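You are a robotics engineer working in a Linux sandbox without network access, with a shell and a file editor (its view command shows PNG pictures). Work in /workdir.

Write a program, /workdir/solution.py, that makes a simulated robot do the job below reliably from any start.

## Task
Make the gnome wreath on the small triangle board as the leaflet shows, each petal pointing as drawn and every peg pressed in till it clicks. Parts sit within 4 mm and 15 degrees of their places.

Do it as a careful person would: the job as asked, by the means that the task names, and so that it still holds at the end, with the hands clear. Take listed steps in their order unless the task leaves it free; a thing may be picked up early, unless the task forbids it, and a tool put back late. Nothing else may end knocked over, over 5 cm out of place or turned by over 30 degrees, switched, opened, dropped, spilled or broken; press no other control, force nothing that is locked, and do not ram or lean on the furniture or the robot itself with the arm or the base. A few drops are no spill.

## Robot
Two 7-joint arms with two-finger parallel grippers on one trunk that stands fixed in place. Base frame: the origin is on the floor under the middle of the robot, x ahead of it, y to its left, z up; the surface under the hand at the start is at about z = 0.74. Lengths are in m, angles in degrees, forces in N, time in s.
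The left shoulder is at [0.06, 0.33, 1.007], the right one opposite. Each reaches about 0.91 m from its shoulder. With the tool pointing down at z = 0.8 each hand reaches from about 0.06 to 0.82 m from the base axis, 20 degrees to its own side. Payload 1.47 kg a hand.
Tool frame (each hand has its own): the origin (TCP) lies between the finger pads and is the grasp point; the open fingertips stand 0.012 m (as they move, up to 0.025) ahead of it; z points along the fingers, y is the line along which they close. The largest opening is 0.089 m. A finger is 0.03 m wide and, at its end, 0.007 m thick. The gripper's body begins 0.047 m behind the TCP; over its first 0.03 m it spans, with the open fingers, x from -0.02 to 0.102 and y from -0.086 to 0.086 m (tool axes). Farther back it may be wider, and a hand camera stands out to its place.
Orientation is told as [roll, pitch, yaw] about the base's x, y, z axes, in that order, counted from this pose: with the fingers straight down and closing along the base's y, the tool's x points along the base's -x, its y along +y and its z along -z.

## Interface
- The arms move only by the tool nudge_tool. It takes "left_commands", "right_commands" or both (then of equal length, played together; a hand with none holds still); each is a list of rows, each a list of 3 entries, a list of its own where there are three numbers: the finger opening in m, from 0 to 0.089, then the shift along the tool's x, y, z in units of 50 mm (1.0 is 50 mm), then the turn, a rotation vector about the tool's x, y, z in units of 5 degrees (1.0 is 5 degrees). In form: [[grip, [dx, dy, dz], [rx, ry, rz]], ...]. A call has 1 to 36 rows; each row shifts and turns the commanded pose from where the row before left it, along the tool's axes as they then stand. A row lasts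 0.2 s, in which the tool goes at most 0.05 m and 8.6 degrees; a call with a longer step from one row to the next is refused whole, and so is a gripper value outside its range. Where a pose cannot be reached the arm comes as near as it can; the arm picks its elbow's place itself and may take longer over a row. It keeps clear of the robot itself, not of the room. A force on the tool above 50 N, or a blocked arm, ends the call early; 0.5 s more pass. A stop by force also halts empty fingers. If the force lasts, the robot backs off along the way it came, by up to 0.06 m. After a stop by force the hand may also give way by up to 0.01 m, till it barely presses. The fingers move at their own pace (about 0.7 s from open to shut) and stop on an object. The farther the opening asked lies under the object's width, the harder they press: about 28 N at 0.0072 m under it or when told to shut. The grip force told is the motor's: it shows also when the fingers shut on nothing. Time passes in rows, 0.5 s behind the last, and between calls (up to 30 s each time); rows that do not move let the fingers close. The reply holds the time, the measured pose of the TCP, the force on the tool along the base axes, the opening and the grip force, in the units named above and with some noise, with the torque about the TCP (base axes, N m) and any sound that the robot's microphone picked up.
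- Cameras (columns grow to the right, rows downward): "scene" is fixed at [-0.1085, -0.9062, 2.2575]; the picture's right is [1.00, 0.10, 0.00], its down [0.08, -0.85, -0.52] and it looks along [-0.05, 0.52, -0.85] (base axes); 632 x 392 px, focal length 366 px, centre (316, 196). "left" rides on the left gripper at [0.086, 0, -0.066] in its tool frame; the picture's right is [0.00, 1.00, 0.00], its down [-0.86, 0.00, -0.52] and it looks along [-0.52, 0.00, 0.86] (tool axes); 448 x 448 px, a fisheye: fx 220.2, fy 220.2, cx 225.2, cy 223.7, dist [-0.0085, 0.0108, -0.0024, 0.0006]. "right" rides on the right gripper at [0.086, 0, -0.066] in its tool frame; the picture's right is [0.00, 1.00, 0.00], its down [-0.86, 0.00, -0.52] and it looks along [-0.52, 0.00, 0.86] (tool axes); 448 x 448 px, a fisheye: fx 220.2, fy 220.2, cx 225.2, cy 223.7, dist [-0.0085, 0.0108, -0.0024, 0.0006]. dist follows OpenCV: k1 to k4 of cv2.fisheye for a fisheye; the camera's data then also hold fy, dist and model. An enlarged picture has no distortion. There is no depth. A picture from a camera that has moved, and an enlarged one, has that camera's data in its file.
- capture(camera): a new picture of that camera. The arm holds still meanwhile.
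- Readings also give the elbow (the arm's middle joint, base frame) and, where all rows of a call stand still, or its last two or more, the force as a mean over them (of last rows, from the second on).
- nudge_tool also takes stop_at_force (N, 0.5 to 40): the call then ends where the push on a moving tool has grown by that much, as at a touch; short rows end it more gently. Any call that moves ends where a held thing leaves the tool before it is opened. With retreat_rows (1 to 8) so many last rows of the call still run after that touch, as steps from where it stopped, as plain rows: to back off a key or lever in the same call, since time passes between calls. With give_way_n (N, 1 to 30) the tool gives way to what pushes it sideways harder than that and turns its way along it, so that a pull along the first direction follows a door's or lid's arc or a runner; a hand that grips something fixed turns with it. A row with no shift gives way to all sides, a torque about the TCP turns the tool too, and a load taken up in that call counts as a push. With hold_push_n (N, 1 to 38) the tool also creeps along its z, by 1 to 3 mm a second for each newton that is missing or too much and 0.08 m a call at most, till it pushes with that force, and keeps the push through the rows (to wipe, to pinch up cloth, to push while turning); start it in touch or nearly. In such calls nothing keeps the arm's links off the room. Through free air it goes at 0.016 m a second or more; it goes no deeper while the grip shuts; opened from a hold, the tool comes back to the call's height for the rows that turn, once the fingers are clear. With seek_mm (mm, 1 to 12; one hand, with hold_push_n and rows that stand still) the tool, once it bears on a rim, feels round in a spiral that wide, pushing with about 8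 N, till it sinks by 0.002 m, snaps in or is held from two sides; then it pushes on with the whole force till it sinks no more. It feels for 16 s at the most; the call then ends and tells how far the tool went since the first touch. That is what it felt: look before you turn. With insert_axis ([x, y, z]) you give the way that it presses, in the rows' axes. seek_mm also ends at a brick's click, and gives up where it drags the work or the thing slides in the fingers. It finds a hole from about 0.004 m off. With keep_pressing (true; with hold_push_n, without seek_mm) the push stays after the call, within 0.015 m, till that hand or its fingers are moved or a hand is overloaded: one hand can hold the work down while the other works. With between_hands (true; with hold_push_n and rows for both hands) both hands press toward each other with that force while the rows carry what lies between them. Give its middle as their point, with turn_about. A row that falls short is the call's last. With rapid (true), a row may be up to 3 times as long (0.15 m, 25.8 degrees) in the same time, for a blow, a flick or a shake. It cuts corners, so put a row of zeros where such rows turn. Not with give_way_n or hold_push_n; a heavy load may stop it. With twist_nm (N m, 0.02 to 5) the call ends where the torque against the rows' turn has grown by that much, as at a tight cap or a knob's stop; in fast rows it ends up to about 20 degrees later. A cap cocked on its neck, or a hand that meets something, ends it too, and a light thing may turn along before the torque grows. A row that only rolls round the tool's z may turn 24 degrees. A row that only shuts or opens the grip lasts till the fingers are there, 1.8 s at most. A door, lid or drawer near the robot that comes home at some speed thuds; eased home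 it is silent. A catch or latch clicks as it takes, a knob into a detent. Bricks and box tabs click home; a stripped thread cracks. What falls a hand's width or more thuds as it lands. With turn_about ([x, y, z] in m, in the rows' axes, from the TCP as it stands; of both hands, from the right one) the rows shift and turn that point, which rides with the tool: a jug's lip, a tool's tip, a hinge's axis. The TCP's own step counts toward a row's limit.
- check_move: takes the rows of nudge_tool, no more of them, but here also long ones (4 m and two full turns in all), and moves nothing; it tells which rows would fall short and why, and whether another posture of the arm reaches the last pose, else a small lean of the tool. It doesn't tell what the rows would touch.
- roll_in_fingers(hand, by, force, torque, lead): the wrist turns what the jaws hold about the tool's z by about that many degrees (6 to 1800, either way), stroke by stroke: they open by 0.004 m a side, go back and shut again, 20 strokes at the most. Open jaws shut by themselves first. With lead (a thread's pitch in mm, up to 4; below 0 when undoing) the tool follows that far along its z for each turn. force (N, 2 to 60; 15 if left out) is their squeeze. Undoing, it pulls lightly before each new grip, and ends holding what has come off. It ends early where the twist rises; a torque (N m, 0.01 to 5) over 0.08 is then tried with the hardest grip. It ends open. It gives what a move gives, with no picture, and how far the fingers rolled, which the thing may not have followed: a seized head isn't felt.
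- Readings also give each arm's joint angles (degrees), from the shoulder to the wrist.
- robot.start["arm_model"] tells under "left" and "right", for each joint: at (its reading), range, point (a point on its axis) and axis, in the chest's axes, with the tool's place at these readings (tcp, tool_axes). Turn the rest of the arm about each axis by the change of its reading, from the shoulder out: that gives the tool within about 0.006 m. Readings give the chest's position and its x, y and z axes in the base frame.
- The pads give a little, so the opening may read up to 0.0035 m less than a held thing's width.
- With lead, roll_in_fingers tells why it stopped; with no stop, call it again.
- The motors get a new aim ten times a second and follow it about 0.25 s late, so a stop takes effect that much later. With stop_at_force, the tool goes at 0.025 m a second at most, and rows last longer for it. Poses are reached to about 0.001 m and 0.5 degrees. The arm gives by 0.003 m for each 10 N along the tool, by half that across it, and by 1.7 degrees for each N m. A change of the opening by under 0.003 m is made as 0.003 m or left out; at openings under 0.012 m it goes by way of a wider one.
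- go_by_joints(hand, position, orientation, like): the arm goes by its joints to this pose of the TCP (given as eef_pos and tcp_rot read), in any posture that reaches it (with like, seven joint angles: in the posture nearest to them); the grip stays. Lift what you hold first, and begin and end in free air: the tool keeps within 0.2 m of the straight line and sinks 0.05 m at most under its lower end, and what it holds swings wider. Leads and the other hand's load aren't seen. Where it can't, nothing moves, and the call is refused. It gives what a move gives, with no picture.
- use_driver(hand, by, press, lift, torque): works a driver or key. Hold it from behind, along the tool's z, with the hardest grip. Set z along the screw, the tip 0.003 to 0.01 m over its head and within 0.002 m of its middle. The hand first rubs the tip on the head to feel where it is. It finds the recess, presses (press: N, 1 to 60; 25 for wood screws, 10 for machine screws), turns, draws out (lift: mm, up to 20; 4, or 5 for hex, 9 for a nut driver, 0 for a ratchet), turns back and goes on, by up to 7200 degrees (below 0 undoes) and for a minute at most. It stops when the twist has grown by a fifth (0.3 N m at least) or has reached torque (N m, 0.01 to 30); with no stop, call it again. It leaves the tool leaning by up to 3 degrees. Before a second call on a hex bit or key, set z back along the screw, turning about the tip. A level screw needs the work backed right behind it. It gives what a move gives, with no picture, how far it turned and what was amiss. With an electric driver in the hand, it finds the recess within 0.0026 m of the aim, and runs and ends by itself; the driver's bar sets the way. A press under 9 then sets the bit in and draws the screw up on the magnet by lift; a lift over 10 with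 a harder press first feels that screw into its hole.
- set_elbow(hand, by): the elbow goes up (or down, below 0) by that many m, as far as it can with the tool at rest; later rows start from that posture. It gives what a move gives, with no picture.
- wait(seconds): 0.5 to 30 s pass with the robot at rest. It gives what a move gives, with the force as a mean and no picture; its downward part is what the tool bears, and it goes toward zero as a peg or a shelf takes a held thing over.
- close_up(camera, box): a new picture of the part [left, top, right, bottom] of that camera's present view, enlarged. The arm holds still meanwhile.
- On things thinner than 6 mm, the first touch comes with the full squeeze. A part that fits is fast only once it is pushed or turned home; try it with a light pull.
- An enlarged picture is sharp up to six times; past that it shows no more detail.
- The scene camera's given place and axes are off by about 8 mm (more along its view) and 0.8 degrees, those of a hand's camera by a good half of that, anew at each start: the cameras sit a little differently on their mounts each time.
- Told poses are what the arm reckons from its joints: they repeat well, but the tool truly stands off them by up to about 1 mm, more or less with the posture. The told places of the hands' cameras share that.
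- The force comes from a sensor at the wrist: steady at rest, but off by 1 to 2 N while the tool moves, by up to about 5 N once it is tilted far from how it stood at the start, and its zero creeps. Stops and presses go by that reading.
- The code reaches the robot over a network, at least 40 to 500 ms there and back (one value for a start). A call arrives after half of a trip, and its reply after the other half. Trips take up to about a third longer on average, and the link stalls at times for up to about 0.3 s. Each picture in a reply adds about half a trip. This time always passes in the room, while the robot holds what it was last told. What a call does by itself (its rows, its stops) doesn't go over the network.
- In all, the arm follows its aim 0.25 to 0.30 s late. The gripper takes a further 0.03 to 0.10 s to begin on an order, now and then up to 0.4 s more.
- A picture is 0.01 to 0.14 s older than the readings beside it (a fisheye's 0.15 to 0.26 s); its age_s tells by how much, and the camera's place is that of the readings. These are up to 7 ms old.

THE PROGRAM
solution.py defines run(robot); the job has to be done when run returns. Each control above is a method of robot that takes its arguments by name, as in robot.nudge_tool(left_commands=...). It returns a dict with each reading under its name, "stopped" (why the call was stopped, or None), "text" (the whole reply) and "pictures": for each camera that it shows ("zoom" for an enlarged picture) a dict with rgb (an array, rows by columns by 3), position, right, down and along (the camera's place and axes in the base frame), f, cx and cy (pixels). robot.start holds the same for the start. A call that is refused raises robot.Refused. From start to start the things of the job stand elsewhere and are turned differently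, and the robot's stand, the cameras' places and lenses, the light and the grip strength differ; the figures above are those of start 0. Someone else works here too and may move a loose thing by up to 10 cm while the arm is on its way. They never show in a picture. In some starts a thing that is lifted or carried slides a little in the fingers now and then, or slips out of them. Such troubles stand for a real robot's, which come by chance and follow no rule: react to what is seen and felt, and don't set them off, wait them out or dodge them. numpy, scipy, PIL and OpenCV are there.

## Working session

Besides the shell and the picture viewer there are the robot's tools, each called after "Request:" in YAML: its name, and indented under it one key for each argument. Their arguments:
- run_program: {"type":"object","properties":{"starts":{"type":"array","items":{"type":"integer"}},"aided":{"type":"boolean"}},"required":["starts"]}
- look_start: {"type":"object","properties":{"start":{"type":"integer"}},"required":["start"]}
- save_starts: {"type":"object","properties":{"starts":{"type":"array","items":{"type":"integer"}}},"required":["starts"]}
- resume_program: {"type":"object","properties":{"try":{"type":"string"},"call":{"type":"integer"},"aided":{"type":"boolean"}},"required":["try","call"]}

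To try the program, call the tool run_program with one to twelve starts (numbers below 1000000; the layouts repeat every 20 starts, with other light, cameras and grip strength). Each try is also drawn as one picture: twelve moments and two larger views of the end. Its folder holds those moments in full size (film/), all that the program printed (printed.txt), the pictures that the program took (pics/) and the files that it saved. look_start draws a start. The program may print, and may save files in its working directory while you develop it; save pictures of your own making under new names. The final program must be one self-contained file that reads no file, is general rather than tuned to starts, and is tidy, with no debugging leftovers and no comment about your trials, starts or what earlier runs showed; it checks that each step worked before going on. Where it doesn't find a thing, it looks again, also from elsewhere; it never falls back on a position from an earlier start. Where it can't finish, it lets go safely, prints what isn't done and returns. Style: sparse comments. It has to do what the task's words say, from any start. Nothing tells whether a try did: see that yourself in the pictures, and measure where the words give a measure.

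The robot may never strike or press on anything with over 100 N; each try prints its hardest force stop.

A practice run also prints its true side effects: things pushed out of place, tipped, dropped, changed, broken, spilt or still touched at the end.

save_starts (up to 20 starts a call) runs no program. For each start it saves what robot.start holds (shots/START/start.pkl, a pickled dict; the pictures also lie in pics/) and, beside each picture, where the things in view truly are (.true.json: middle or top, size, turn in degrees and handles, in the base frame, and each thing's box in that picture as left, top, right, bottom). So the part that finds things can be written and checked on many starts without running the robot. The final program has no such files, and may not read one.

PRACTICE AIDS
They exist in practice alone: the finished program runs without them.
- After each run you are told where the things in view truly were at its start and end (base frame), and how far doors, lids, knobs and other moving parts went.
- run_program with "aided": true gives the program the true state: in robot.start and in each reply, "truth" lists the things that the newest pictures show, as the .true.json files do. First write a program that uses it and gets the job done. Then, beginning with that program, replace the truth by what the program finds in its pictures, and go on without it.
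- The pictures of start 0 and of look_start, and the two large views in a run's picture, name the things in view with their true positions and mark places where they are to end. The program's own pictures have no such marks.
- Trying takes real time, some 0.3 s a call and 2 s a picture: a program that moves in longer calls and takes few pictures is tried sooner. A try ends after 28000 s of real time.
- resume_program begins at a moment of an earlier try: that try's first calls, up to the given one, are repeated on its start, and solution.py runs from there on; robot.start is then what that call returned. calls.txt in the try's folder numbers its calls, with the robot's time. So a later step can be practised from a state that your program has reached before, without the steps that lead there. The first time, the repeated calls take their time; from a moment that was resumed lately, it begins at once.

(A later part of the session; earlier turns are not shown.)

```bash
cd /workdir && cat src/i_scene.py src/j_grasps.py src/k_plan.py
```

```text
# ---------------------------------------------------------------- the model of the table

def turned(axis, degrees, about):
    return [shift(about) @ pose(rot(axis * turn * DEG)) @ shift(-about) for turn in degrees]


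def look_alikes(kind):
    """Changes of pose that leave the part's outline much the same."""
    if 'petal' in kind:
        middle = (LEAF_ROOT + LEAF_TIP) / 2 * MM
        return [end @ roll for end in turned(LEAF_NORMAL, (0, 180), middle)
                for roll in turned(LEAF_AXIS, range(0, 360, 60), middle)]
    if kind == 'brim':
        return [shift(X * along) @ roll for roll in turned(X, range(0, 360, 90), Z * 0.0175)
                for along in (0, -0.008, 0.008)]
    if kind == 'snowflake':
        return [flip @ spin for flip in turned(X, (0, 180), Z * 0.002)
                for spin in turned(Z, (0, 20, 40), Z * 0.002)]
    middle = SOLIDS[kind].pieces[0].mean(0)
    return [shift(middle) @ pose(rot(between(Z, way))) @ shift(-middle) for way in np.vstack([Z, directions(120)])]


class Part:
    """A part and what is known of it. Its state is 'racked', 'loose', 'held', 'dropped' or 'placed'."""

    def __init__(self, kind, T, state):
        self.kind, self.solid, self.T, self.state = kind, SOLIDS[kind], T, state
        self.examined, self.misses = state == 'racked', []

    @property
    def middle(self):
        return apply(self.T, self.solid.middle)


class Scene:
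    def __init__(self, board):
        self.kit = self.board = board
        self.table = board[2, 3] + TABLE
        self.parts = []
        self.leaflet = []
        self.clutter = np.zeros((0, 3))

    def things(self, near, reach=0.2, without=None):
        """The solids with their poses that lie near a point."""
        parts = [part for part in self.parts if part is not without and part.state not in ('held', 'dropped')
                 and np.linalg.norm(part.middle - near) < reach + part.solid.radius]
        return [(RACKS, self.kit), (BOARD, self.board)] + self.leaflet + [(part.solid, part.T) for part in parts]

    def move_board(self, board):
        for part in self.parts:
            if part.state == 'placed':
                part.T = board @ inv(self.board) @ part.T
        self.board = board

    def move_kit(self, offset):
        self.kit = shift(offset) @ self.kit
        for part in self.parts:
            if part.state == 'racked':
                part.T = shift(offset) @ part.T

    def gap_to(self, part, places):
        """How far the part lies from under what will stand at these places."""
        cover = np.vstack([apply(self.board @ place, SOLIDS[kind].skin[::4]) for kind, place in places])
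        return cKDTree(cover[:, :2]).query(apply(part.T, part.solid.skin[::4])[:, :2])[0].min()

    def headroom(self, points):
        """The height at which a hand with its load passes over these points."""
        level = self.table + 0.17
        while any(solid.distance(apply(inv(T), points * [1, 1, 0] + level * Z)).min() < 0.07 for solid, T in self.leaflet):
            level += 0.02
        return level

    def overlap(self, solid, T, things):
        """How deep the solid would reach into the table or the things, but for pegs in holes."""
        points = apply(T, solid.skin[::3])
        holes = np.vstack([apply(self.kit, HOLDER_HOLES), apply(self.board, HOLES)])
        points = points[cKDTree(holes[:, :2]).query(points[:, :2])[0] > 5 * MM]
        return max([self.table - points[:, 2].min()] + [-other.distance(apply(inv(U), points)).min() for other, U in things])

    def way_out(self, part):
        """The direction in which the part is best lifted, and whether it catches even so."""
        things = self.things(part.middle, 0.1, part)
        ways = [Z] + [unit(heading(yaw * DEG) + rise * Z) for rise in (1, 0.4) for yaw in range(0, 360, 45)]
        depths = []
        for way in ways:
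            depths.append(max(self.overlap(part.solid, shift(way * far) @ part.T, things) for far in (0.015, 0.03, 0.045)))
            if depths[-1] < 2 * MM or part.state == 'racked':
                return way, False
        return ways[np.argmin(depths)], True

    def confirms(self, kind, fit, views, things):
        least_score, least_colour = EVIDENCE[kind]
        return fit.score > least_score and colour_share(kind, fit.T, views, things) > least_colour

    def check_holders(self, views):
        for kind, place in HOLDERS:
            part = Part(kind, self.kit @ place, 'racked')
            seen, things = from_above(views, part.middle), self.things(part.middle, 0.05)
            fit = track(part.solid, part.T, seen, things, (3, 2, 1.5), LEVEL)
            if self.confirms(kind, fit, seen, things) and np.linalg.norm(fit.T[:3, 3] - part.T[:3, 3]) < 3 * MM:
                part.T = fit.T
                self.parts.append(part)

    def find_leaflet(self, cloud):
        """Looks for a broad slope behind the tray and fills the space under it."""
        behind = cloud[apply(inv(self.kit), cloud)[:, 0] > 0.18] - self.table * Z
        best = np.zeros((0, 3)), 0, 0, 0
        for yaw in np.arange(-45, 46) * DEG:
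            for slope in np.arange(35, 71, 5) * DEG:
                foot = behind @ (heading(yaw) - Z / np.tan(slope))
                bins = np.round(foot / 0.004)
                values, counts = np.unique(bins[behind[:, 2] > 0.012], return_counts=True)
                if len(counts) and counts.max() > best[1]:
                    best = behind[np.abs(bins - values[counts.argmax()]) <= 1], counts.max(), yaw, slope
        points, count, yaw, slope = best
        if count > 100:
            points = clumps(points, 0.04, 1)[0] @ rot(Z * yaw) / MM
            foot, sides = np.median(points[:, 0] - points[:, 2] / np.tan(slope)), [points[:, 1].min() - 5, points[:, 1].max() + 5]
            wedge = np.vstack([box((foot - 4, foot + 400), sides, [0]), box([foot + 240 / np.tan(slope)], sides, [244])])
            self.leaflet = [(Solid(wedge), pose(rot(Z * yaw), self.table * Z))]

    def unexplained(self, cloud, things):
        for solid, T in things:
            near = np.linalg.norm(cloud - apply(T, solid.middle), axis=1) < solid.radius + 0.01
            near[near] = solid.distance(apply(inv(T), cloud[near])) < (2.5 if solid in (RACKS, BOARD) else 4) * MM
            cloud = cloud[~near]
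        return cloud

    def refit(self, kind, starts, views, without=None):
        """The best fit among these poses and the look-alikes of the best, and whether it convinces."""
        solid = SOLIDS[kind]
        things = self.things(apply(starts[0], solid.middle), 0.12, without)

        def penalty(T):
            return 2 * max(self.overlap(solid, T, things) / MM - 3, 0)

        fit = best_fit(solid, starts, views, things, penalty)
        if fit.score < 0.7 * EVIDENCE[kind][0]:
            return fit, False
        fit = best_fit(solid, [fit.T @ change for change in look_alikes(kind)], views, things, penalty)
        taken = any(np.linalg.norm(apply(T, other.middle) - apply(fit.T, solid.middle)) < 6 * MM for other, T in things)
        return fit, self.confirms(kind, fit, views, things) and penalty(fit.T) < 5 and not taken

    def wanting(self):
        """The kinds of which fewer parts are known than the job takes."""
        return [kind for kind in SOLIDS
                if sum(part.kind == kind for part in self.parts) < sum(entry[0] == kind for entry in PLACES)]

    def search(self, views, middle, span, kinds):
        """Adds the loose parts that the pictures show within span of the middle; returns doubtful spots."""
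        cloud = edge_cloud(views, middle[:2] - span, middle[:2] + span, self.table, 1.25 * MM)
        cloud = cloud[cloud[:, 2] > self.table + 2.5 * MM]
        if not self.leaflet:
            self.find_leaflet(cloud)
        cloud = self.unexplained(cloud, self.things(middle, 1))
        doubts = []
        for kind in kinds:
            solid, coloured = SOLIDS[kind], beside_colour(kind, cloud, views)
            queue = clumps(coloured, 7 * MM, 30)
            while queue:
                clump = queue.pop(0)
                nearby = coloured[cKDTree(clump).query(coloured)[0] < solid.radius]
                starts = distinct(solid, guesses(solid, nearby, clump, self.table), 8)
                fit, sure = self.refit(kind, starts, from_above(views, clump.mean(0)))
                spot = apply(fit.T, solid.middle)
                if np.any(np.abs(spot - middle)[:2] > span) or len(from_above(views, spot)) < 3:
                    continue
                if sure:
                    self.parts.append(Part(kind, fit.T, 'loose'))
                    cloud, coloured, *queue = (self.unexplained(points, [(solid, fit.T)])
                                               for points in [cloud, coloured, clump] + queue)
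                    queue = [points for points in queue if len(points) >= 30]
                else:
                    doubts.append((fit.score * colour_share(kind, fit.T, from_above(views, spot), []), kind, spot))
        kept = np.any(np.abs(self.clutter[:, :2] - middle[:2]) > span, axis=1)
        self.clutter = np.vstack([self.clutter[kept]] + clumps(cloud, 5 * MM, 60))
        return [(kind, spot) for _, kind, spot in sorted(doubts, key=lambda doubt: -doubt[0])]


# ---------------------------------------------------------------- grasps

# G is the tool's pose in the part's frame. Passes counts the hand-overs before it can be pressed in.
Grasp = namedtuple('Grasp', 'G width opening passes cost')

BALLS = ('nose', 'pompom')
SYMMETRY = {'brim': 2, 'snowflake': 6, 'nose': 24, 'pompom': 24}


def spins(kind):
    return turned(Z, np.linspace(0, 360, SYMMETRY.get(kind, 1), endpoint=False), 0 * Z)


# Small tilts of a grasp that the closing fingers take out again, with their costs.
SKEWS = list(zip(turned(X, (0, -16, 16), 0.018 * Z), (0, 1.2, 1.2)))


def grips(point, approach, closing, depth, width, passes, cost):
    """Grasps whose fingertips reach depth past the point, either way round, opened wide or just enough."""
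    origin = np.array(point) * MM + approach * (depth * MM - fingertip(width * MM))
    return [Grasp(pose(np.array([np.cross(side, approach), side, approach]).T, origin),
                  width * MM, (width + play) * MM, passes, cost + extra)
            for side in (closing, -closing) for play, extra in ((16, 0), (9, 1))]


def peg_grips():
    return [grasp for turn in range(0, 180, 45) for grasp in grips((0, 0, -1.5), Z, heading(turn * DEG), 0, 6, 1, 1)]


def on_leaf(along):
    return LEAF_ROOT + along * (LEAF_TIP - LEAF_ROOT)


def petal_grips():
    found = peg_grips()
    for x, pitch, cost in ((-4.5, 0, 0), (-2, 0, 0.5), (-4.5, 20, 1), (-3, 40, 2)):
        found += grips((x, 0, 14), rot(-Y * pitch * DEG) @ -Z, Y, 8, 17, 0, cost)
    for pitch in (70, 100, 130, 155, 180, 205, 225):
        found += grips((-1, 0, 6), rot(-Y * pitch * DEG) @ -Z, Y, 6, 17, 2, 0)
    for turn in range(-30, 211, 20):
        for along, depth, cost in ((0.55, 10, 0), (0.55, 4, 1.5), (0.4, 9, 1)):
            found += grips(on_leaf(along), rot(LEAF_NORMAL * turn * DEG) @ Y, LEAF_NORMAL, depth, 11, 1,
                           cost + 2 * (abs(turn - 90) > 100))
    for pitch in (0, -20, 20):
        for face, passes in ((1, 1), (-1, 2)):
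            found += grips(on_leaf(0.5), rot(Y * pitch * DEG) @ LEAF_NORMAL * face, Y, 4, 43, passes, 3 + abs(pitch) / 20)
    return found


def ball_grips(radius, height):
    found = []
    for pitch in range(0, 166, 15):
        approach = rot(Y * pitch * DEG) @ -Z
        for roll in (0, -35, 35) if pitch else (0,):
            for depth, cost in ((10, 0), (6, 0.7)):
                found += grips(height * Z, approach, rot(approach * roll * DEG) @ Y, depth, 2 * radius,
                               int(pitch > 50), cost + abs(roll) / 35)
    return found


def brim_grips():
    found = []
    for x in (0, -35, 35, -65, 65):
        for pitch in (0, -25, 25):
            cost, R = abs(x) / 40 + abs(pitch) / 25, rot(Y * pitch * DEG)
            found += grips((x, 0, 17.5), R @ -Z, Y, 7, 31, int(abs(x) > 40), cost)
            found += grips((x, 0, 17.5), R @ Z, Y, 7, 31, 1, cost)
            if abs(x) != 35:
                found += grips((x, 0, 17.5), rot(Z * pitch * DEG) @ Y, Z, 7, 35, 1, cost)
    return found


def snowflake_grips():
    knob = [grasp for turn in (0, 30) for grasp in grips((0, 0, 5.5), -Z, heading(turn * DEG), 0, 14.6, 0, 0)]
    return knob + peg_grips() + grips((0, 11, 2.2), -Y, Z, 0, 4, 2, 0)


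GRASPS = {'white petal': petal_grips(), 'red petal': petal_grips(), 'brim': brim_grips(),
          'nose': ball_grips(20.8, 20.5), 'pompom': ball_grips(19.4, 24), 'snowflake': snowflake_grips()}


# ---------------------------------------------------------------- planning
# A cost of one is a small drawback; an infinite cost rules a choice out.

PASS_COST = 4.0
MEETING = np.array([0.42, 0.0, 0.97])
HOVER = shift(0.1 * Z)


def cheapest(options, rate):
    """The best of some (least cost, option) pairs, given a slow rating of what else each costs."""
    best = np.inf, None
    for least, option in sorted(options, key=lambda pair: pair[0]):
        if least >= best[0]:
            break
        extra, choice = rate(option, best[0] - least)
        if least + extra < best[0]:
            best = least + extra, choice
    return best


def sparse(points, middle):
    """All the points close to the middle, and ever fewer farther out."""
    chance = np.random.default_rng(0).random(len(points))
    return points[chance * ((points - middle) ** 2).sum(1) ** 1.5 < 0.055 ** 3]


def crowding(tool, widths, points):
    """The cost of how close the hand comes to the points."""
    gap = min(gripper(width).distance(apply(inv(tool), points)).min() for width in widths) / MM
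    return np.inf if gap < -4 else 0.6 * max(4 - gap, 0) + 2 * max(0.5 - gap, 0)


def tilt(tool):
    return angle(tool[:3, 2], -Z)


class Planner:
    def __init__(self, hands, scene, kind, place, failures):
        self.hands, self.scene, self.kind, self.failures = hands, scene, kind, failures
        self.seat = scene.board @ place
        self.around_seat = self.surroundings(self.seat[:3, 3])
        self.finishes = {}

    def surroundings(self, middle, without=None):
        table = np.mgrid[-0.25:0.25:0.004, -0.25:0.25:0.004, 0:1].reshape(3, -1).T + [*middle[:2], self.scene.table]
        skins = [apply(T, solid.skin) for solid, T in self.scene.things(middle, 0.2, without)]
        return sparse(np.vstack([table] + skins), middle)

    def seating(self, arm, grasp):
        """The cost of pressing the part in from this grasp, and the tool's pose for it."""
        if grasp.passes or tilt(self.seat @ grasp.G) > 52 * DEG:
            return np.inf, None

        def rate(tool, limit):
            cost = crowding(tool, (grasp.width, grasp.width + 9 * MM), self.around_seat)
            if cost < limit:
                cost += max(arm.strain(tool), arm.strain(HOVER @ tool))
            return cost + self.failures.count(arm) ** 2, tool

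        return cheapest([((tilt(self.seat @ grasp.G) / (30 * DEG)) ** 2 + 0.5 * (k > 0), self.seat @ spin @ grasp.G)
                         for k, spin in enumerate(spins(self.kind))], rate)

    def finish(self, arm, index):
        if (arm, index) not in self.finishes:
            self.finishes[arm, index] = self.seating(arm, GRASPS[self.kind][index])[0]
        return self.finishes[arm, index]

    def after_passes(self, arm, count):
        """The cost of so many hand-overs and of pressing from the best grasp then."""
        last = arm.other if count % 2 else arm
        options = [(grasp.cost + (tilt(grasp.G) / (30 * DEG)) ** 2, k) for k, grasp in enumerate(GRASPS[self.kind]) if not grasp.passes]
        return PASS_COST * count + cheapest(options, lambda k, limit: (self.finish(last, k), None))[0]

    def regrasping(self, arm, grasp):
        count = grasp.passes or (2 if self.kind.endswith(('petal', 'flake')) else 1)
        return min(self.after_passes(arm, count), self.after_passes(arm, count + 1) + 2) + 2 * (not grasp.passes)

    def onward(self, arm, index):
        """The cost of all that follows once the arm has this grasp."""
        return min(self.finish(arm, index), self.regrasping(arm, GRASPS[self.kind][index]))

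    def choices(self, part):
        """All grasps of the part with their least costs; those that failed before cost more."""
        for index, grasp in enumerate(GRASPS[self.kind]):
            for spin in spins(self.kind):
                G = spin @ grasp.G
                doubt = sum(2.5 * np.exp(-np.abs(G - miss).sum()) + 0.5 * (G[:3, 2] @ miss[:3, 2] > 0.9) for miss in part.misses)
                yield grasp.cost + doubt + PASS_COST * grasp.passes, index, grasp._replace(G=G)

    def pick(self, parts):
        """The best part to take, with the arm, the grasp and the tool's pose."""
        options, around = [], {}
        for part in parts:
            rank = 0 if part.state == 'racked' else 6 - 2 * part.examined - 26 * (self.scene.gap_to(part, PLACES) < 0.02)
            for cost, index, grasp in self.choices(part):
                for skew, extra in SKEWS[:1] if self.kind in BALLS else SKEWS:
                    tool = part.T @ grasp.G @ skew
                    for arm in self.hands if tilt(tool) < 62 * DEG else []:
                        across_body = max(-arm.sign * part.middle[1], 0)
                        options.append((rank + cost + extra + (tilt(tool) / (35 * DEG)) ** 2 + across_body * (5 + 30 * across_body),
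                                        (part, arm, index, grasp, tool)))

        def rate(option, limit):
            part, arm, index, grasp, tool = option
            if part not in around:
                way, catches = self.scene.way_out(part)
                around[part] = self.surroundings(part.middle, part), 5.0 * catches + 2 * (way[2] < 1)
            points, cost = around[part]
            cost += crowding(tool, (grasp.width, grasp.opening), points)
            if cost < limit:
                cost += min(0.02 * (gripper(grasp.opening).distance(apply(inv(tool), self.scene.clutter)) < 0).sum(), 3)
                cost += max(arm.strain(tool), arm.strain(tool @ shift(-0.07 * Z)))
            if cost < limit:
                cost += self.onward(arm, index) - PASS_COST * grasp.passes
            return cost, (part, arm, grasp, tool)

        return cheapest(options, rate)

    def free_spot(self, arm):
        """An upright tool pose at the table's height, clear of all things and of the places to be filled."""
        scene = self.scene
        things = [(BOARD, scene.board)] + scene.leaflet + [(part.solid, part.T) for part in scene.parts if part is not arm.part]
        things += [(SOLIDS[kind], scene.board @ place) for kind, place in PLACES]
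        taken = cKDTree(np.vstack([scene.clutter] + [apply(T, solid.skin) for solid, T in things])[:, :2])
        spots = [(0.23, y) for y in np.arange(-0.45, 0.46, 0.03)] + [(x, y) for x in (-0.115, 0.115) for y in (0.07, 0.1, 0.13)]
        tools = [pose(tool_rotation(arm.sign * 90 * DEG), apply(scene.kit, [x, y, TABLE]) + 0.025 * Z) for x, y in spots]
        return cheapest([(100 * max(0.1 - taken.query(tool[:2, 3])[0], 0), tool) for tool in tools],
                        lambda tool, limit: (arm.strain(HOVER @ tool), tool))[1]

    def meeting(self, giver, given, taken):
        """The cost and the part's pose at which both arms hold it with ease."""
        apart = unit(given.G[:3, 2] - taken.G[:3, 2]) * giver.sign
        along = unit(np.cross(apart, np.cross(given.G[:3, 2] + taken.G[:3, 2] + 1e-3 * given.G[:3, 0], apart)))
        level = np.array([np.cross(apart, along), -apart, -along])

        def rate(T, limit):
            cost = giver.strain(T @ given.G)
            for back in (0, 0.15):
                cost += giver.other.strain(T @ taken.G @ shift(-back * Z)) / 2 if cost < limit else 0
            return cost, T

        poses = [pose(rot(Z * yaw * DEG) @ rot(Y * pitch * DEG) @ level, MEETING) @ shift(-SOLIDS[self.kind].middle)
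                 for pitch in range(0, 360, 30) for yaw in (0, -25, 25)]
        return cheapest([(sum((tilt(T @ grasp.G) / (90 * DEG)) ** 4 / 2 for grasp in (given, taken)) + 0.3 * (k % 3 > 0), T)
                         for k, T in enumerate(poses)], rate)

    def hand_over(self, giver):
        """The other arm's best grasp of the part that the giver holds, and the part's pose for it."""
        given = giver.grasp
        middle = SOLIDS[self.kind].middle
        holding, opened = (sparse(apply(given.G, gripper(width).skin), middle) for width in (given.width, given.width + 10 * MM))

        def rate(option, limit):
            index, grasp = option
            cost = max(crowding(grasp.G, [grasp.opening], holding), crowding(grasp.G, [grasp.width], opened))
            if cost < limit:
                cost += self.onward(giver.other, index) - PASS_COST * grasp.passes
            if cost >= limit:
                return np.inf, None
            strain, T = self.meeting(giver, given, grasp)
            return cost + strain, (grasp, T)

        return cheapest([(cost, (index, grasp)) for cost, index, grasp in self.choices(giver.part)
                         if angle(grasp.G[:3, 2], given.G[:3, 2]) > 65 * DEG], rate)
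```

```bash
cd /workdir && cat src/dev_log.py src/dev_job.py src/dev_special.py; cat lg.sh lg2.sh data5.py; ls
```

```text
import pickle, time
LOG = open('log.txt', 'w')
def log(*a):
    print(*a, file=LOG, flush=True)
_call = Hands.call
NCALL = [0]
def _logged(self, control, **k):
    t0 = time.time()
    r = _call(self, control, **k)
    NCALL[0] += 1
    side = k.get('hand') or k.get('camera') or ('left' if 'left_commands' in k else 'right')
    extra = {a: v for a, v in r.items() if not any(a.endswith(e) for e in ('_eef_pos', '_tcp_rot', '_force', '_torque', '_grip_width', '_joint angles', '_elbow', 'mean force')) and a not in ('text', 't', 'pictures', 'truth', 'chest position', 'chest axes', 'stopped') and 'allow' not in a}
    opts = {a: v for a, v in k.items() if not a.endswith('commands') and a not in ('hand', 'camera', 'position', 'orientation', 'like')}
    if control == 'check_move':
        log('   #%d check' % NCALL[0], side[0], r['text'][:300].replace('\n', ' | '))
    elif control == 'close_up':
        log('   #%d pic' % NCALL[0], side[0], '%.1fs' % (time.time() - t0))
    else:
        log('   #%d' % NCALL[0], r.get('t'), control[:5], side[0], len(k.get(side + '_commands', [])), opts or '', r.get(side + '_eef_pos'), r.get(side + '_tcp_rot'), 'F', r.get(side + '_force'), 'w', r.get(side + '_grip_width'),
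            'q', [int(v) for v in r.get(side + '_joint angles', [])], 'e', r.get(side + '_elbow', [0] * 3)[2], extra or '', 'STOP ' + str(r['stopped']) if r.get('stopped') else '', 'SHORT' if 'out of reach' in r['text'] else '', '%.1fs' % (time.time() - t0))
    return r
Hands.call = _logged
def dump(name, obj):
    def plain(o):
        if isinstance(o, View):
            return dict(view=True, rgb=o.rgb, f=o.f, cx=o.centre[0] + .5, cy=o.centre[1] + .5, side=o.side, tool=o.tool, mount=inv(o.tool) @ o.T, hands=o.hands, cast=o.cast)
        if isinstance(o, dict): return {k: plain(v) for k, v in o.items()}
        if isinstance(o, (list, tuple)): return [plain(v) for v in o]
        return o
    pickle.dump(plain(obj), open(name + '.pkl', 'wb'))


import traceback
REC = open('rec.pkl', 'wb')
def rec(tag, **k):
    def plain(o):
        if isinstance(o, View):
            return dict(view=True, png=cv2.imencode('.png', o.rgb)[1], f=o.f, cx=o.centre[0] + .5, cy=o.centre[1] + .5, side=o.side, tool=o.tool, mount=inv(o.tool) @ o.T, hands=o.hands, cast=o.cast)
        if isinstance(o, Part): return dict(kind=o.kind, T=o.T, state=o.state)
        if isinstance(o, Scene): return dict(kit=o.kit, board=o.board, parts=plain(o.parts), leaflet=[(s.corners, T) for s, T in o.leaflet], clutter=o.clutter)
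        if isinstance(o, Grasp): return o._asdict()
        if isinstance(o, dict): return {k: plain(v) for k, v in o.items()}
        if isinstance(o, (list, tuple)): return [plain(v) for v in o]
        return o
    pickle.dump(dict(tag=tag, call=NCALL[0], **plain(k)), REC); REC.flush()
def gname(g): return 'p%d w%d/%d at%s z%s' % (g.passes, g.width*1000, g.opening*1000, np.round((g.G[:3,3]+g.G[:3,2]*fingertip(g.width))*1000).astype(int).tolist(), np.round(g.G[:3,2],1).tolist())
def delta(A, B, at=0 * Z):
    return '%s mm %s deg' % (np.round((apply(B, at) - apply(A, at)) / MM, 1).tolist(), np.round(rotvec(B[:3, :3] @ A[:3, :3].T) / DEG).astype(int).tolist())
SEEN = []
_look = Arm.look
def look(self, *a):
    v = _look(self, *a); SEEN.append(v); del SEEN[:-60]; return v
Arm.look = look
LASTFIT = [None]
_track = track
def track(*a, **k):
    LASTFIT[0] = _track(*a, **k); return LASTFIT[0]
_print = print
def print(*a, **k):
    if 'file' in k: return _print(*a, **k)
    log('!!', *a); _print('#%d' % NCALL[0], *a)
    SETBACKS[0] += 1
    if SETBACKS[0] > MAXSET: raise KeyboardInterrupt
SETBACKS = [0]; MAXSET = 8
def hook(name, before=None, after=None):
    f = getattr(Job, name)
    def g(self, *a, **k):
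        state = before(self, *a, **k) if before else None
        try:
            return f(self, *a, **k)
        finally:
            if after: after(self, state, *a, **k)
    setattr(Job, name, g)
hook('take_stock', None, lambda j, s, views: (rec('stock', views=views, scene=j.scene), log('STOCK', sum(p.state == 'racked' for p in j.scene.parts), len(j.scene.parts), j.scene.wanting(), j.scene.board[:3, 3].round(4), [(k, q.round(2).tolist()) for k, q in j.doubts[:3]])))
hook('fill', lambda j, kind, place: log('=== FILL', kind, (place[:3, 3] / MM).round().tolist()))
hook('examine', lambda j, p: p.T, lambda j, T, p: (rec('examine', views=SEEN[-5:], part=p, before=T, scene=j.scene), log('EXAMINE', p.kind, p.middle.round(3), p.examined, delta(T, p.T))))
hook('look_for', lambda j, *a: len(j.scene.parts), lambda j, n, kind, spot, *a: (rec('lookfor', views=SEEN[-5:], kind=kind, spot=spot, scene=j.scene), log('LOOKFOR', kind, spot.round(3), len(j.scene.parts) - n)))
hook('pick', lambda j, p, arm, g, G: log('PICK', p.kind, p.state, p.middle.round(3), arm.side, gname(g), 'tilt %d skew %d' % (tilt(p.T @ G) / DEG, angle(G[:3, 2], g.G[:3, 2]) / DEG)))
hook('last_look', lambda j, arm, p: p.T, lambda j, T, arm, p: (rec('last', views=SEEN[-1:], part=p, before=T, scene=j.scene), log('LAST %.2f' % LASTFIT[0].score, delta(T, LASTFIT[0].T))))
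_fih = fit_in_hand
def fit_in_hand(part, grasp, width, views):
    fit = _fih(part, grasp, width, views)
    rec('inspect', views=views, kind=part.kind, grasp=grasp, fit=fit.T, width=width)
    log('INSPECT %.2f w%.1f' % (fit.score, width / MM), delta(inv(grasp.G), fit.T))
    return fit
hook('set_down', lambda j, arm, p: log('SETDOWN', arm.side, arm.part.kind))
hook('tamp', lambda j, arm, p: log('TAMP'))
hook('hand_over', lambda j, giver, g, T: log('HANDOVER from', giver.side, gname(g), 'tilts %d %d' % (tilt(T @ giver.grasp.G) / DEG, tilt(T @ g.G) / DEG)))
hook('locate_board', lambda j, *a: j.scene.board, lambda j, T, arm, place: (rec('board', views=SEEN[-1:], before=T, scene=j.scene, place=place, held=arm.T @ inv(arm.grasp.G)), log('BOARD %.2f' % LASTFIT[0].score, delta(T, j.scene.board))))
hook('press', lambda j, arm, place, tool: log('PRESS', arm.side, 'tilt %d' % (tilt(tool) / DEG), 'goal', tool[:3, 3].round(4)))
_run = run
def run(robot):
    try:
        _run(robot)
    except KeyboardInterrupt:
        _print('too many setbacks')
    except Exception:
        log(traceback.format_exc()); _print(traceback.format_exc()[-500:])


STEPS = [STEPS[2], STEPS[3], (STEPS[5][0], STEPS[5][1][:1]), (STEPS[6][0], STEPS[6][1][:2]), STEPS[7], STEPS[8]]
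#!/bin/bash
# usage: lg.sh run start [from to]  : events, or calls in a range
f=/workdir/runs/$1_start$2/log.txt
if [ -z "$3" ]; then grep -v "^   #" $f | cut -c1-170
else awk -v a=$3 -v b=$4 '/^   #/{n=substr($1,2)+0} n>=a&&n<=b' $f | grep -v " pic " | sed -e 's/nudge //' -e 's/^   //' -e 's/, /,/g' -e "s/'//g" -e 's/ [0-9.]*s$//' | cut -c1-${W:-260}; fi
#!/bin/bash
# compact calls: lg2.sh run start from to
W=400 ./lg.sh $1 $2 $3 $4 | sed -e "s/insert_axis: \[[^]]*\]//" -e 's/ e [0-9.]* */ /' -e 's/the [a-z]* tool went since the first touch/went/' -e 's/stop_at_force: /sf/' -e 's/hold_push_n: /push/' -e 's/seek_mm: /seek/' -e 's/hand out of reach,approached as far as the arm can/OOR/' -e 's/\[0\.\([0-9]\)/[.\1/g' -e 's/,0\.\([0-9]\)/,.\1/g' -e 's/-0\./-./g' -e 's/w 0\./w./' | { if [ -z "$Q" ]; then sed -e 's/q \[[^]]*\]//'; else cat; fi; } | cut -c1-${C:-190}
exec(open('/workdir/data4.py').read())
def _un(o):
    if isinstance(o,dict):
        if o.get('view') is True:
            o=dict(o); o['rgb']=cv2.imdecode(o['png'],-1); return V(o)
        return {k:_un(v) for k,v in o.items()}
    if isinstance(o,list): return [_un(v) for v in o]
    return o
def recs(run,s,tags=None):
    f=open('/workdir/runs/%s_start%d/rec.pkl'%(run,s),'rb');out=[]
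    while True:
        try: r=pickle.load(f)
        except EOFError: break
        except Exception as e: print(e);break
        if tags is None or r['tag'] in tags: out.append(_un(r))
    return out
def scene_of(d):
    s=Scene(d['kit']);s.board=d['board'];s.clutter=d['clutter']
    s.leaflet=[(Solid(c/MM),T) for c,T in d['leaflet']]
    s.parts=[Part(p['kind'],p['T'],p['state']) for p in d['parts']]
    return s
def delta(A, B, at=0 * Z):
    return '%s mm %s deg' % (np.round((apply(B, at) - apply(A, at)) / MM, 1).tolist(), np.round(rotvec(B[:3, :3] @ A[:3, :3].T) / DEG).astype(int).tolist())
__pycache__
ba0.py
ba1.py
ba2.py
base.py
build.sh
cal0.pkl
cal_all.py
cals.pkl
cals2.pkl
clouds.pkl
data.py
data2.py
data3.py
data4.py
data5.py
ed.py
fit4.py
fitdims.py
fitkit.py
fitparts.py
hold1.py
hold2.py
kit0.py
lg.sh
lg2.sh
log.txt
mk.sh
mont.py
mos.py
pics
pl1.py
pl2.py
rec.pkl
rect.py
runs
se1.py
se2.py
se3.py
shots
show_kit.py
solution.py
src
st0.py
st1.py
st2.py
st3.py
start0
stitch.py
t1.py
t2.py
t3.py
tints.py
tmp
```

```bash
cd /workdir && ls runs | tail -20; ./lg.sh 017 4 | head -70
```

```text
014_start9
015_start1
015_start10
015_start13
015_start15
015_start18
015_start19
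015_start2
015_start4
015_start9
016_start0
016_start1
016_start19
016_start4
017_start0
017_start1
017_start10
017_start12
017_start18
017_start4
STOCK 14 20 [] [ 0.3892 -0.0028  0.7621] [('white petal', [0.44, 0.5, 0.77]), ('white petal', [0.17, 0.11, 0.76]), ('white petal', [0.19, 0.1, 0.76])]
=== FILL brim [0.0, 0.0, 0.0]
PICK brim racked [0.445 0.268 0.775] left p0 w31/47 at[0, 0, 11] z[0.0, 0.0, -1.0] tilt 0 skew 0
LAST 0.72 [-1.1, -0.8, -0.0] mm [0, 0, 0] deg
INSPECT 0.60 w19.5 [0.9, 0.0, 0.1] mm [0, 0, 0] deg
PRESS left tilt 0 goal [ 0.3877 -0.0028  0.7971]
BOARD 0.80 [0.2, -0.9, -0.0] mm [0, 0, 0] deg
=== FILL nose [0.0, -43.0, 0.0]
EXAMINE nose [0.313 0.136 0.766] True [0.0, -0.6, -0.5] mm [-1, -3, -2] deg
PICK nose loose [0.313 0.136 0.766] left p0 w41/57 at[0, 3, 15] z[0.0, 0.5, -0.9] tilt 32 skew 0
LAST 0.84 [0.9, 0.5, -0.0] mm [0, 0, -1] deg
INSPECT 0.78 w24.8 [0.1, 1.1, 0.7] mm [-3, 0, -4] deg
PRESS left tilt 30 goal [ 0.3894 -0.0565  0.7986]
BOARD 0.67 [-6.3, 7.5, -0.0] mm [0, 0, 1] deg
=== FILL red petal [23.0, 75.0, 0.0]
PICK red petal racked [0.45  0.371 0.782] left p0 w17/33 at[-5, 0, 6] z[0.0, 0.0, -1.0] tilt 0 skew 0
LAST 0.64 [-0.2, 0.8, -0.0] mm [0, 0, 0] deg
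INSPECT 0.65 w13.2 [0.7, 0.0, -1.0] mm [0, 0, 0] deg
PRESS left tilt 0 goal [0.405  0.0751 0.792 ]
BOARD 0.81 [-0.2, -0.5, -0.0] mm [0, 0, 0] deg
=== FILL red petal [0.0, 35.0, 0.0]
PICK red petal racked [0.39  0.371 0.782] left p0 w17/33 at[-2, 0, 6] z[0.0, 0.0, -1.0] tilt 0 skew 0
LAST 0.63 [-0.4, 1.5, -0.0] mm [0, 0, -1] deg
INSPECT 0.62 w16.0 [1.2, 0.0, -1.1] mm [0, 0, 0] deg
PRESS left tilt 0 goal [0.3825 0.0372 0.7918]
BOARD 0.77 [-0.2, 0.3, -0.0] mm [0, 0, 0] deg
=== FILL red petal [46.0, 35.0, 0.0]
PICK red petal racked [0.329 0.371 0.782] left p0 w17/33 at[-2, 0, 6] z[0.0, 0.0, -1.0] tilt 0 skew 0
LAST 0.54 [-0.1, 0.6, -0.0] mm [0, 0, -1] deg
INSPECT 0.60 w15.5 [-0.0, 0.0, 0.4] mm [0, 0, 0] deg
PRESS left tilt 0 goal [0.4283 0.0378 0.7932]
BOARD 0.73 [-0.9, 0.4, -0.0] mm [0, 0, 0] deg
=== FILL pompom [0.0, 182.0, 0.0]
EXAMINE pompom [0.619 0.22  0.757] True [0.5, 0.5, -0.7] mm [-7, 12, -1] deg
PICK pompom loose [0.619 0.22  0.757] left p1 w38/54 at[4, -4, 26] z[0.7, -0.7, 0.3] tilt 8 skew 0
LAST 0.50 [0.3, -0.3, -0.0] mm [0, 0, -1] deg
INSPECT 0.70 w20.8 [-1.1, 1.2, 0.6] mm [1, -6, -2] deg
HANDOVER from left p0 w38/54 at[2, 1, 14] z[0.2, 0.1, -1.0] tilts 45 45
!! the right hand met something on its way in; trying again
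INSPECT 0.73 w20.8 [-0.1, -0.5, 0.0] mm [13, 0, -4] deg
HANDOVER from left p0 w38/54 at[-2, -1, 14] z[-0.2, -0.1, -1.0] tilts 59 59
!! the right hand met something on its way in; trying again
INSPECT 0.66 w20.8 [-0.1, -0.4, 0.2] mm [-6, 0, 0] deg
HANDOVER from left p0 w38/54 at[0, 0, 14] z[0.0, 0.0, -1.0] tilts 50 50
!! the right hand met something on its way in; trying again
INSPECT 0.71 w20.8 [0.0, -0.2, -0.3] mm [4, 0, -1] deg
HANDOVER from left p0 w38/54 at[1, 2, 14] z[0.1, 0.2, -1.0] tilts 56 56
!! the right hand met something on its way in; trying again
INSPECT 0.65 w20.8 [0.2, -0.0, 0.3] mm [0, 0, 0] deg
HANDOVER from left p0 w38/54 at[-2, -2, 19] z[-0.4, -0.4, -0.9] tilts 52 52
LOOKFOR pompom [ 0.417 -0.018  0.76 ] 1
EXAMINE pompom [ 0.417 -0.018  0.76 ] False [0.0, 0.0, 0.0] mm [0, 0, 0] deg
LOOKFOR pompom [ 0.435 -0.11   0.774] 0
EXAMINE pompom [ 0.435 -0.11   0.774] False [0.0, 0.0, 0.0] mm [0, 0, 0] deg
LOOKFOR pompom [ 0.435 -0.11   0.773] 0
LOOKFOR pompom [ 0.435 -0.11   0.773] 0
LOOKFOR pompom [ 0.435 -0.11   0.773] 0
LOOKFOR pompom [ 0.435 -0.11   0.773] 1
LOOKFOR pompom [ 0.435 -0.11   0.773] 0
EXAMINE pompom [ 0.435 -0.11   0.773] False [0.0, 0.0, 0.0] mm [0, 0, 0] deg
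LOOKFOR pompom [ 0.443 -0.109  0.782] 1
LOOKFOR pompom [ 0.435 -0.11   0.773] 0
EXAMINE pompom [ 0.435 -0.11   0.773] False [0.0, 0.0, 0.0] mm [0, 0, 0] deg
LOOKFOR pompom [ 0.446 -0.112  0.767] 1
LOOKFOR pompom [ 0.435 -0.11   0.773] 0
EXAMINE pompom [ 0.435 -0.11   0.773] False [0.0, 0.0, 0.0] mm [0, 0, 0] deg
LOOKFOR pompom [ 0.441 -0.11   0.783] 1
EXAMINE pompom [ 0.435 -0.11   0.774] True [-0.2, 0.1, -0.2] mm [0, 2, 1] deg
PICK pompom loose [ 0.435 -0.11   0.774] right p1 w38/54 at[6, 0, 22] z[1.0, -0.0, -0.3] tilt 6 skew 0
LAST 0.34 [-0.9, -0.5, -0.0] mm [0, 0, -2] deg
```

```bash
cd /workdir && grep -h "seek_mm" runs/016*/log.txt runs/017*/log.txt | sed -e 's/.*F \[/F[/' -e 's/ q \[[^]]*\]//' -e 's/ e [0-9.]*//' -e "s/'the [a-z]* tool went since the first touch'/went/" | cut -c1-170 | awk 'NR%2==0' | head -45; cat ed.py
```

```text
F[1.0, -0.6, 0.5] w 0.0167 {went: [0.0001, 0.0002, -0.0006], 'heard': 'snap', 'stopped in row 3 (right hand)': 'it sank and bears again, or is held from two sides; the co
F[-0.3, -1.1, 0.9] w 0.0167 {went: [-0.0016, -0.001, -0.0094], 'heard': 'snap', 'stopped in row 3 (right hand)': 'it sank and bears again, or is held from two sides; the 
F[-0.8, -0.9, 0.8] w 0.0177 {went: [-0.0004, 0.0002, -0.001], 'heard': 'snap', 'stopped in row 3 (right hand)': 'it sank and bears again, or is held from two sides; the c
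F[-0.5, -0.8, 0.6] w 0.0167 {went: [-0.0015, 0.0004, -0.0093], 'heard': 'snap', 'stopped in row 3 (right hand)': 'it sank and bears again, or is held from two sides; the 
F[-1.6, -0.3, 0.7] w 0.0175 {went: [-0.0009, 0.0001, -0.0015], 'heard': 'snap', 'stopped in row 3 (right hand)': 'it sank and bears again, or is held from two sides; the 
F[-1.5, -1.2, 2.1] w 0.0175 {went: [-0.0016, 0.0022, -0.0042], 'heard': 'snap', 'stopped in row 3 (right hand)': 'it sank and bears again, or is held from two sides; the 
F[-1.0, -0.9, 1.1] w 0.0168 {went: [-0.001, -0.0001, -0.0005], 'heard': 'snap', 'stopped in row 3 (right hand)': 'it sank and bears again, or is held from two sides; the 
F[-0.7, -1.2, 0.6] w 0.0168 {went: [-0.0001, 0.0, -0.0083], 'heard': 'snap', 'stopped in row 3 (right hand)': 'it sank and bears again, or is held from two sides; the com
F[-1.4, -0.7, 1.7] w 0.0175 {went: [-0.0009, 0.0006, -0.0018], 'heard': 'snap', 'stopped in row 3 (right hand)': 'it sank and bears again, or is held from two sides; the 
F[-0.4, -1.3, 0.7] w 0.0172 {went: [-0.0002, 0.0005, -0.0006], 'heard': 'snap', 'stopped in row 3 (right hand)': 'it sank and bears again, or is held from two sides; the 
F[0.5, -0.9, 0.9] w 0.0172 {went: [0.0005, -0.0001, -0.0006], 'heard': 'snap', 'stopped in row 3 (right hand)': 'it sank and bears again, or is held from two sides; the c
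F[-0.9, -0.8, 1.2] w 0.0168 {went: [0.0018, -0.0002, -0.0114], 'heard': 'snap', 'stopped in row 3 (right hand)': 'it sank and bears again, or is held from two sides; the 
F[-0.1, -0.1, 0.3] w 0.0176 {went: [0.0, 0.0001, -0.0006], 'heard': 'snap', 'stopped in row 3 (right hand)': 'it sank and bears again, or is held from two sides; the comm
F[-4.7, 0.3, 8.9] w 0.0319 {went: [0.001, 0.0066, -0.002]}   52.2s
F[-0.2, 0.0, 0.8] w 0.0319 {went: [0.0065, 0.0065, -0.0012], 'heard': 'snap', 'stopped in row 3 (left hand)': 'it sank and bears again, or is held from two sides; the com
F[-1.6, 0.8, 2.2] w 0.0173 {went: [-0.0008, -0.0009, -0.0018], 'heard': 'snap', 'stopped in row 3 (left hand)': 'it sank and bears again, or is held from two sides; the c
F[4.2, -5.8, 8.2] w 0.0177 {went: [-0.0049, -0.0054, -0.0015]}   47.0s
F[-1.2, -3.3, 9.0] w 0.0173 {went: [-0.0054, 0.0024, -0.0001]}   52.7s
F[-0.9, 0.6, 1.5] w 0.0408 {went: [-0.0009, 0.0001, -0.0014], 'heard': 'snap', 'stopped in row 3 (left hand)': 'it sank and bears again, or is held from two sides; the co
F[2.6, 1.0, 7.0] w 0.0175 {went: [0.0005, -0.007, -0.0021]}   50.1s
F[-3.0, -6.5, 9.6] w 0.0175 {went: [-0.0089, 0.005, -0.0009]}   33.9s
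F[-0.5, -0.5, 0.3] w 0.0353 {went: [-0.0008, 0.0007, -0.0008], 'heard': 'snap', 'stopped in row 3 (left hand)': 'it sank and bears again, or is held from two sides; the c
F[1.1, 0.2, 0.2] w 0.0401 {went: [-0.0012, -0.0008, -0.0025], 'heard': 'snap', 'stopped in row 3 (right hand)': 'it sank and bears again, or is held from two sides; the c
F[-0.5, 0.5, 0.3] w 0.018 {went: [-0.0009, -0.0034, -0.0016], 'heard': 'snap', 'stopped in row 3 (left hand)': 'it sank and bears again, or is held from two sides; the co
F[0.5, 0.5, 1.2] w 0.0318 {went: [-0.0004, -0.0002, -0.0008], 'heard': 'snap', 'stopped in row 3 (left hand)': 'it sank and bears again, or is held from two sides; the co
F[-1.2, 0.0, 1.9] w 0.0168 {went: [-0.0001, 0.0012, -0.001], 'heard': 'snap', 'stopped in row 3 (left hand)': 'it sank and bears again, or is held from two sides; the com
F[-5.7, 0.4, 9.2] w 0.0178 {went: [0.0028, 0.0101, -0.0011]}   50.7s
F[0.0, -0.8, 1.4] w 0.0412 {went: [-0.0006, 0.0004, -0.0015], 'heard': 'snap', 'stopped in row 3 (left hand)': 'it sank and bears again, or is held from two sides; the co
F[-0.3, -0.4, 0.9] w 0.0184 {went: [-0.0007, -0.0018, -0.0021], 'heard': 'snap', 'stopped in row 3 (left hand)': 'it sank and bears again, or is held from two sides; the 
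F[0.0, 1.5, 0.9] w 0.0319 {went: [-0.0066, 0.0067, -0.0011], 'heard': 'snap', 'stopped in row 3 (left hand)': 'it sank and bears again, or is held from two sides; the com
F[-1.0, 1.2, 2.2] w 0.0168 {went: [-0.0006, -0.0004, -0.0011], 'heard': 'snap', 'stopped in row 3 (left hand)': 'it sank and bears again, or is held from two sides; the c
F[-0.5, 1.7, 0.6] w 0.0176 {went: [-0.0011, -0.0024, -0.0012], 'heard': 'snap', 'stopped in row 3 (left hand)': 'it sank and bears again, or is held from two sides; the c
F[-0.3, 1.2, 2.0] w 0.0137 {went: [0.0002, 0.0003, -0.0008], 'heard': 'snap', 'stopped in row 3 (left hand)': 'it sank and bears again, or is held from two sides; the com
def sub(p,*pairs):
    p='/workdir/src/%s.py'%p;s=open(p).read()
    for a,b in zip(pairs[::2],pairs[1::2]):
        if isinstance(a,tuple): i=s.index(a[0]);j=s.index(a[1],i) if a[1] else len(s);s=s[:i]+b+s[j:]
        else:
            assert s.count(a)==1,(p,a,s.count(a));s=s.replace(a,b)
    open(p,'w').write(s)
```

```bash
cd /workdir && for s in 0 1 10 12 18; do echo "== $s"; grep -A1 "^PICK.* racked" runs/017_start$s/log.txt >/dev/null; ./lg.sh 017 $s | awk '/^PICK.*racked/{f=1;next} f&&/^LAST/{printf "%s%s%s ", $3,$4,$9; f=0} END{print ""}'; done; grep -h "hold_push_n': 38" runs/017*/log.txt | cut -c1-220 | head -8; grep -h "^TAMP" -A9 runs/017_start12/log.txt | sed -e 's/ q \[[^]]*\]//' | cut -c1-200 | head -12
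```

```text
== 0
[-0.8,0.1,1] [0.4,0.1,0] [-0.3,0.5,0] [0.3,1.5,0] [0.6,1.1,0] [1.0,0.1,0] 
== 1
[0.5,1.5,1] [0.5,1.1,0] [0.4,1.5,0] [0.8,1.1,0] [0.9,-0.1,0] 
== 10
[-0.4,-0.9,0] [0.3,0.6,0] [0.1,0.7,0] [0.0,0.5,0] 
== 12
[-1.4,-1.6,0] [0.4,-0.0,0] [0.3,1.1,1] [0.3,0.9,0] [0.5,1.1,1] 
== 18
[0.5,-0.4,0] [0.9,0.5,1] [0.6,0.4,0] [0.8,0.7,0] [0.5,0.4,0] 
   #227 411.3 nudge l 5 {'hold_push_n': 38} [0.5422, 0.0315, 0.8094] [0.1, -0.1, 90.2] F [-17.3, 10.8, 39.2] w 0.0 q [31, 29, 0, 103, 0, 46, -58] e 1.2349 {'heard': 'snap, pop'}   4.7s
   #337 630.0 nudge l 5 {'hold_push_n': 38} [0.5469, 0.026, 0.7901] [-1.3, 0.3, 90.6] F [2.4, -5.3, 11.8] w 0.0 q [23, 32, 9, 104, -8, 43, -51] e 1.2271    3.3s
   #399 754.7 nudge l 5 {'hold_push_n': 38} [0.5433, 0.0299, 0.7863] [-0.4, -0.5, 88.4] F [-5.9, 2.0, 17.1] w 0.0 q [13, 34, 20, 103, -17, 45, -48] e 1.2218    3.2s
   #444 1073.6 nudge l 5 {'hold_push_n': 38} [0.4882, 0.0247, 0.8098] [0.0, -0.2, 91.4] F [-16.5, 13.2, 39.3] w 0.0 q [9, 25, 27, 114, -16, 44, -41] e 1.2511 {'heard': 'snap'}   7.0s
   #473 1152.2 nudge l 5 {'hold_push_n': 38} [0.5384, 0.0225, 0.8202] [0.0, 0.5, 87.9] F [-15.8, 12.3, 37.0] w 0.0 q [24, 29, 9, 103, -5, 47, -55] e 1.238    5.3s
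   #562 1375.5 nudge r 5 {'hold_push_n': 38} [0.537, 0.0259, 0.8208] [0.2, -0.5, -90.6] F [-11.6, -9.7, 37.4] w 0.0 q [22, 34, 17, 95, -13, 52, -44] e 1.2189    5.4s
   #257 499.7 nudge l 5 {'hold_push_n': 38} [0.4347, -0.0757, 0.82] [0.2, 0.8, 89.5] F [-13.1, 15.4, 38.5] w 0.0 q [48, 25, -1, 108, 1, 45, -44] e 1.2482    4.7s
   #334 741.4 nudge l 5 {'hold_push_n': 38} [0.4829, 0.0774, 0.8199] [-0.3, 0.4, 89.3] F [-15.8, 11.6, 40.0] w 0.0 q [15, 16, 15, 122, -6, 40, -55] e 1.2731    5.8s
TAMP
   #331 736.7 nudge l 3  [0.4875, 0.0965, 0.8483] [-0.1, 0.2, 89.4] F [0.2, -0.1, 0.4] w 0.0 e 1.2818    1.4s
   #332 737.7 nudge l 1  [0.4826, 0.0781, 0.8336] [-0.1, 0.1, 89.5] F [0.4, -0.2, 0.4] w 0.0 e 1.277    0.9s
   #333 739.5 nudge l 5 {'stop_at_force': 4} [0.4827, 0.0775, 0.8201] [-0.1, 0.1, 89.4] F [-0.1, 0.2, 1.1] w 0.0 e 1.2731 {'stopped in row 5 (left hand)': "the force on the tool changed by as much as 
   #334 741.4 nudge l 5 {'hold_push_n': 38} [0.4829, 0.0774, 0.8199] [-0.3, 0.4, 89.3] F [-15.8, 11.6, 40.0] w 0.0 e 1.2731    5.8s
   #335 742.6 nudge l 2  [0.4818, 0.0776, 0.8255] [-0.2, 0.2, 89.4] F [0.1, -0.1, 0.4] w 0.0 e 1.2751    3.6s
!! the red petal didn't click in; trying again
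   #336 744.5 nudge l 5  [0.4819, 0.077, 0.8759] [-0.2, 0.2, 89.4] F [-0.2, -0.5, 0.3] w 0.0 e 1.2859    1.7s
   #337 748.2 nudge l 11  [0.4816, 0.1218, 0.9032] [0.3, 0.1, 10.2] F [-0.2, -0.1, 0.3] w 0.0889 e 1.2951    2.6s
   #338 749.7 nudge l 3  [0.4815, 0.1219, 0.9055] [0.3, 0.1, 10.2] F [0.3, -0.2, 0.4] w 0.0889 e 1.2952    1.0s
```

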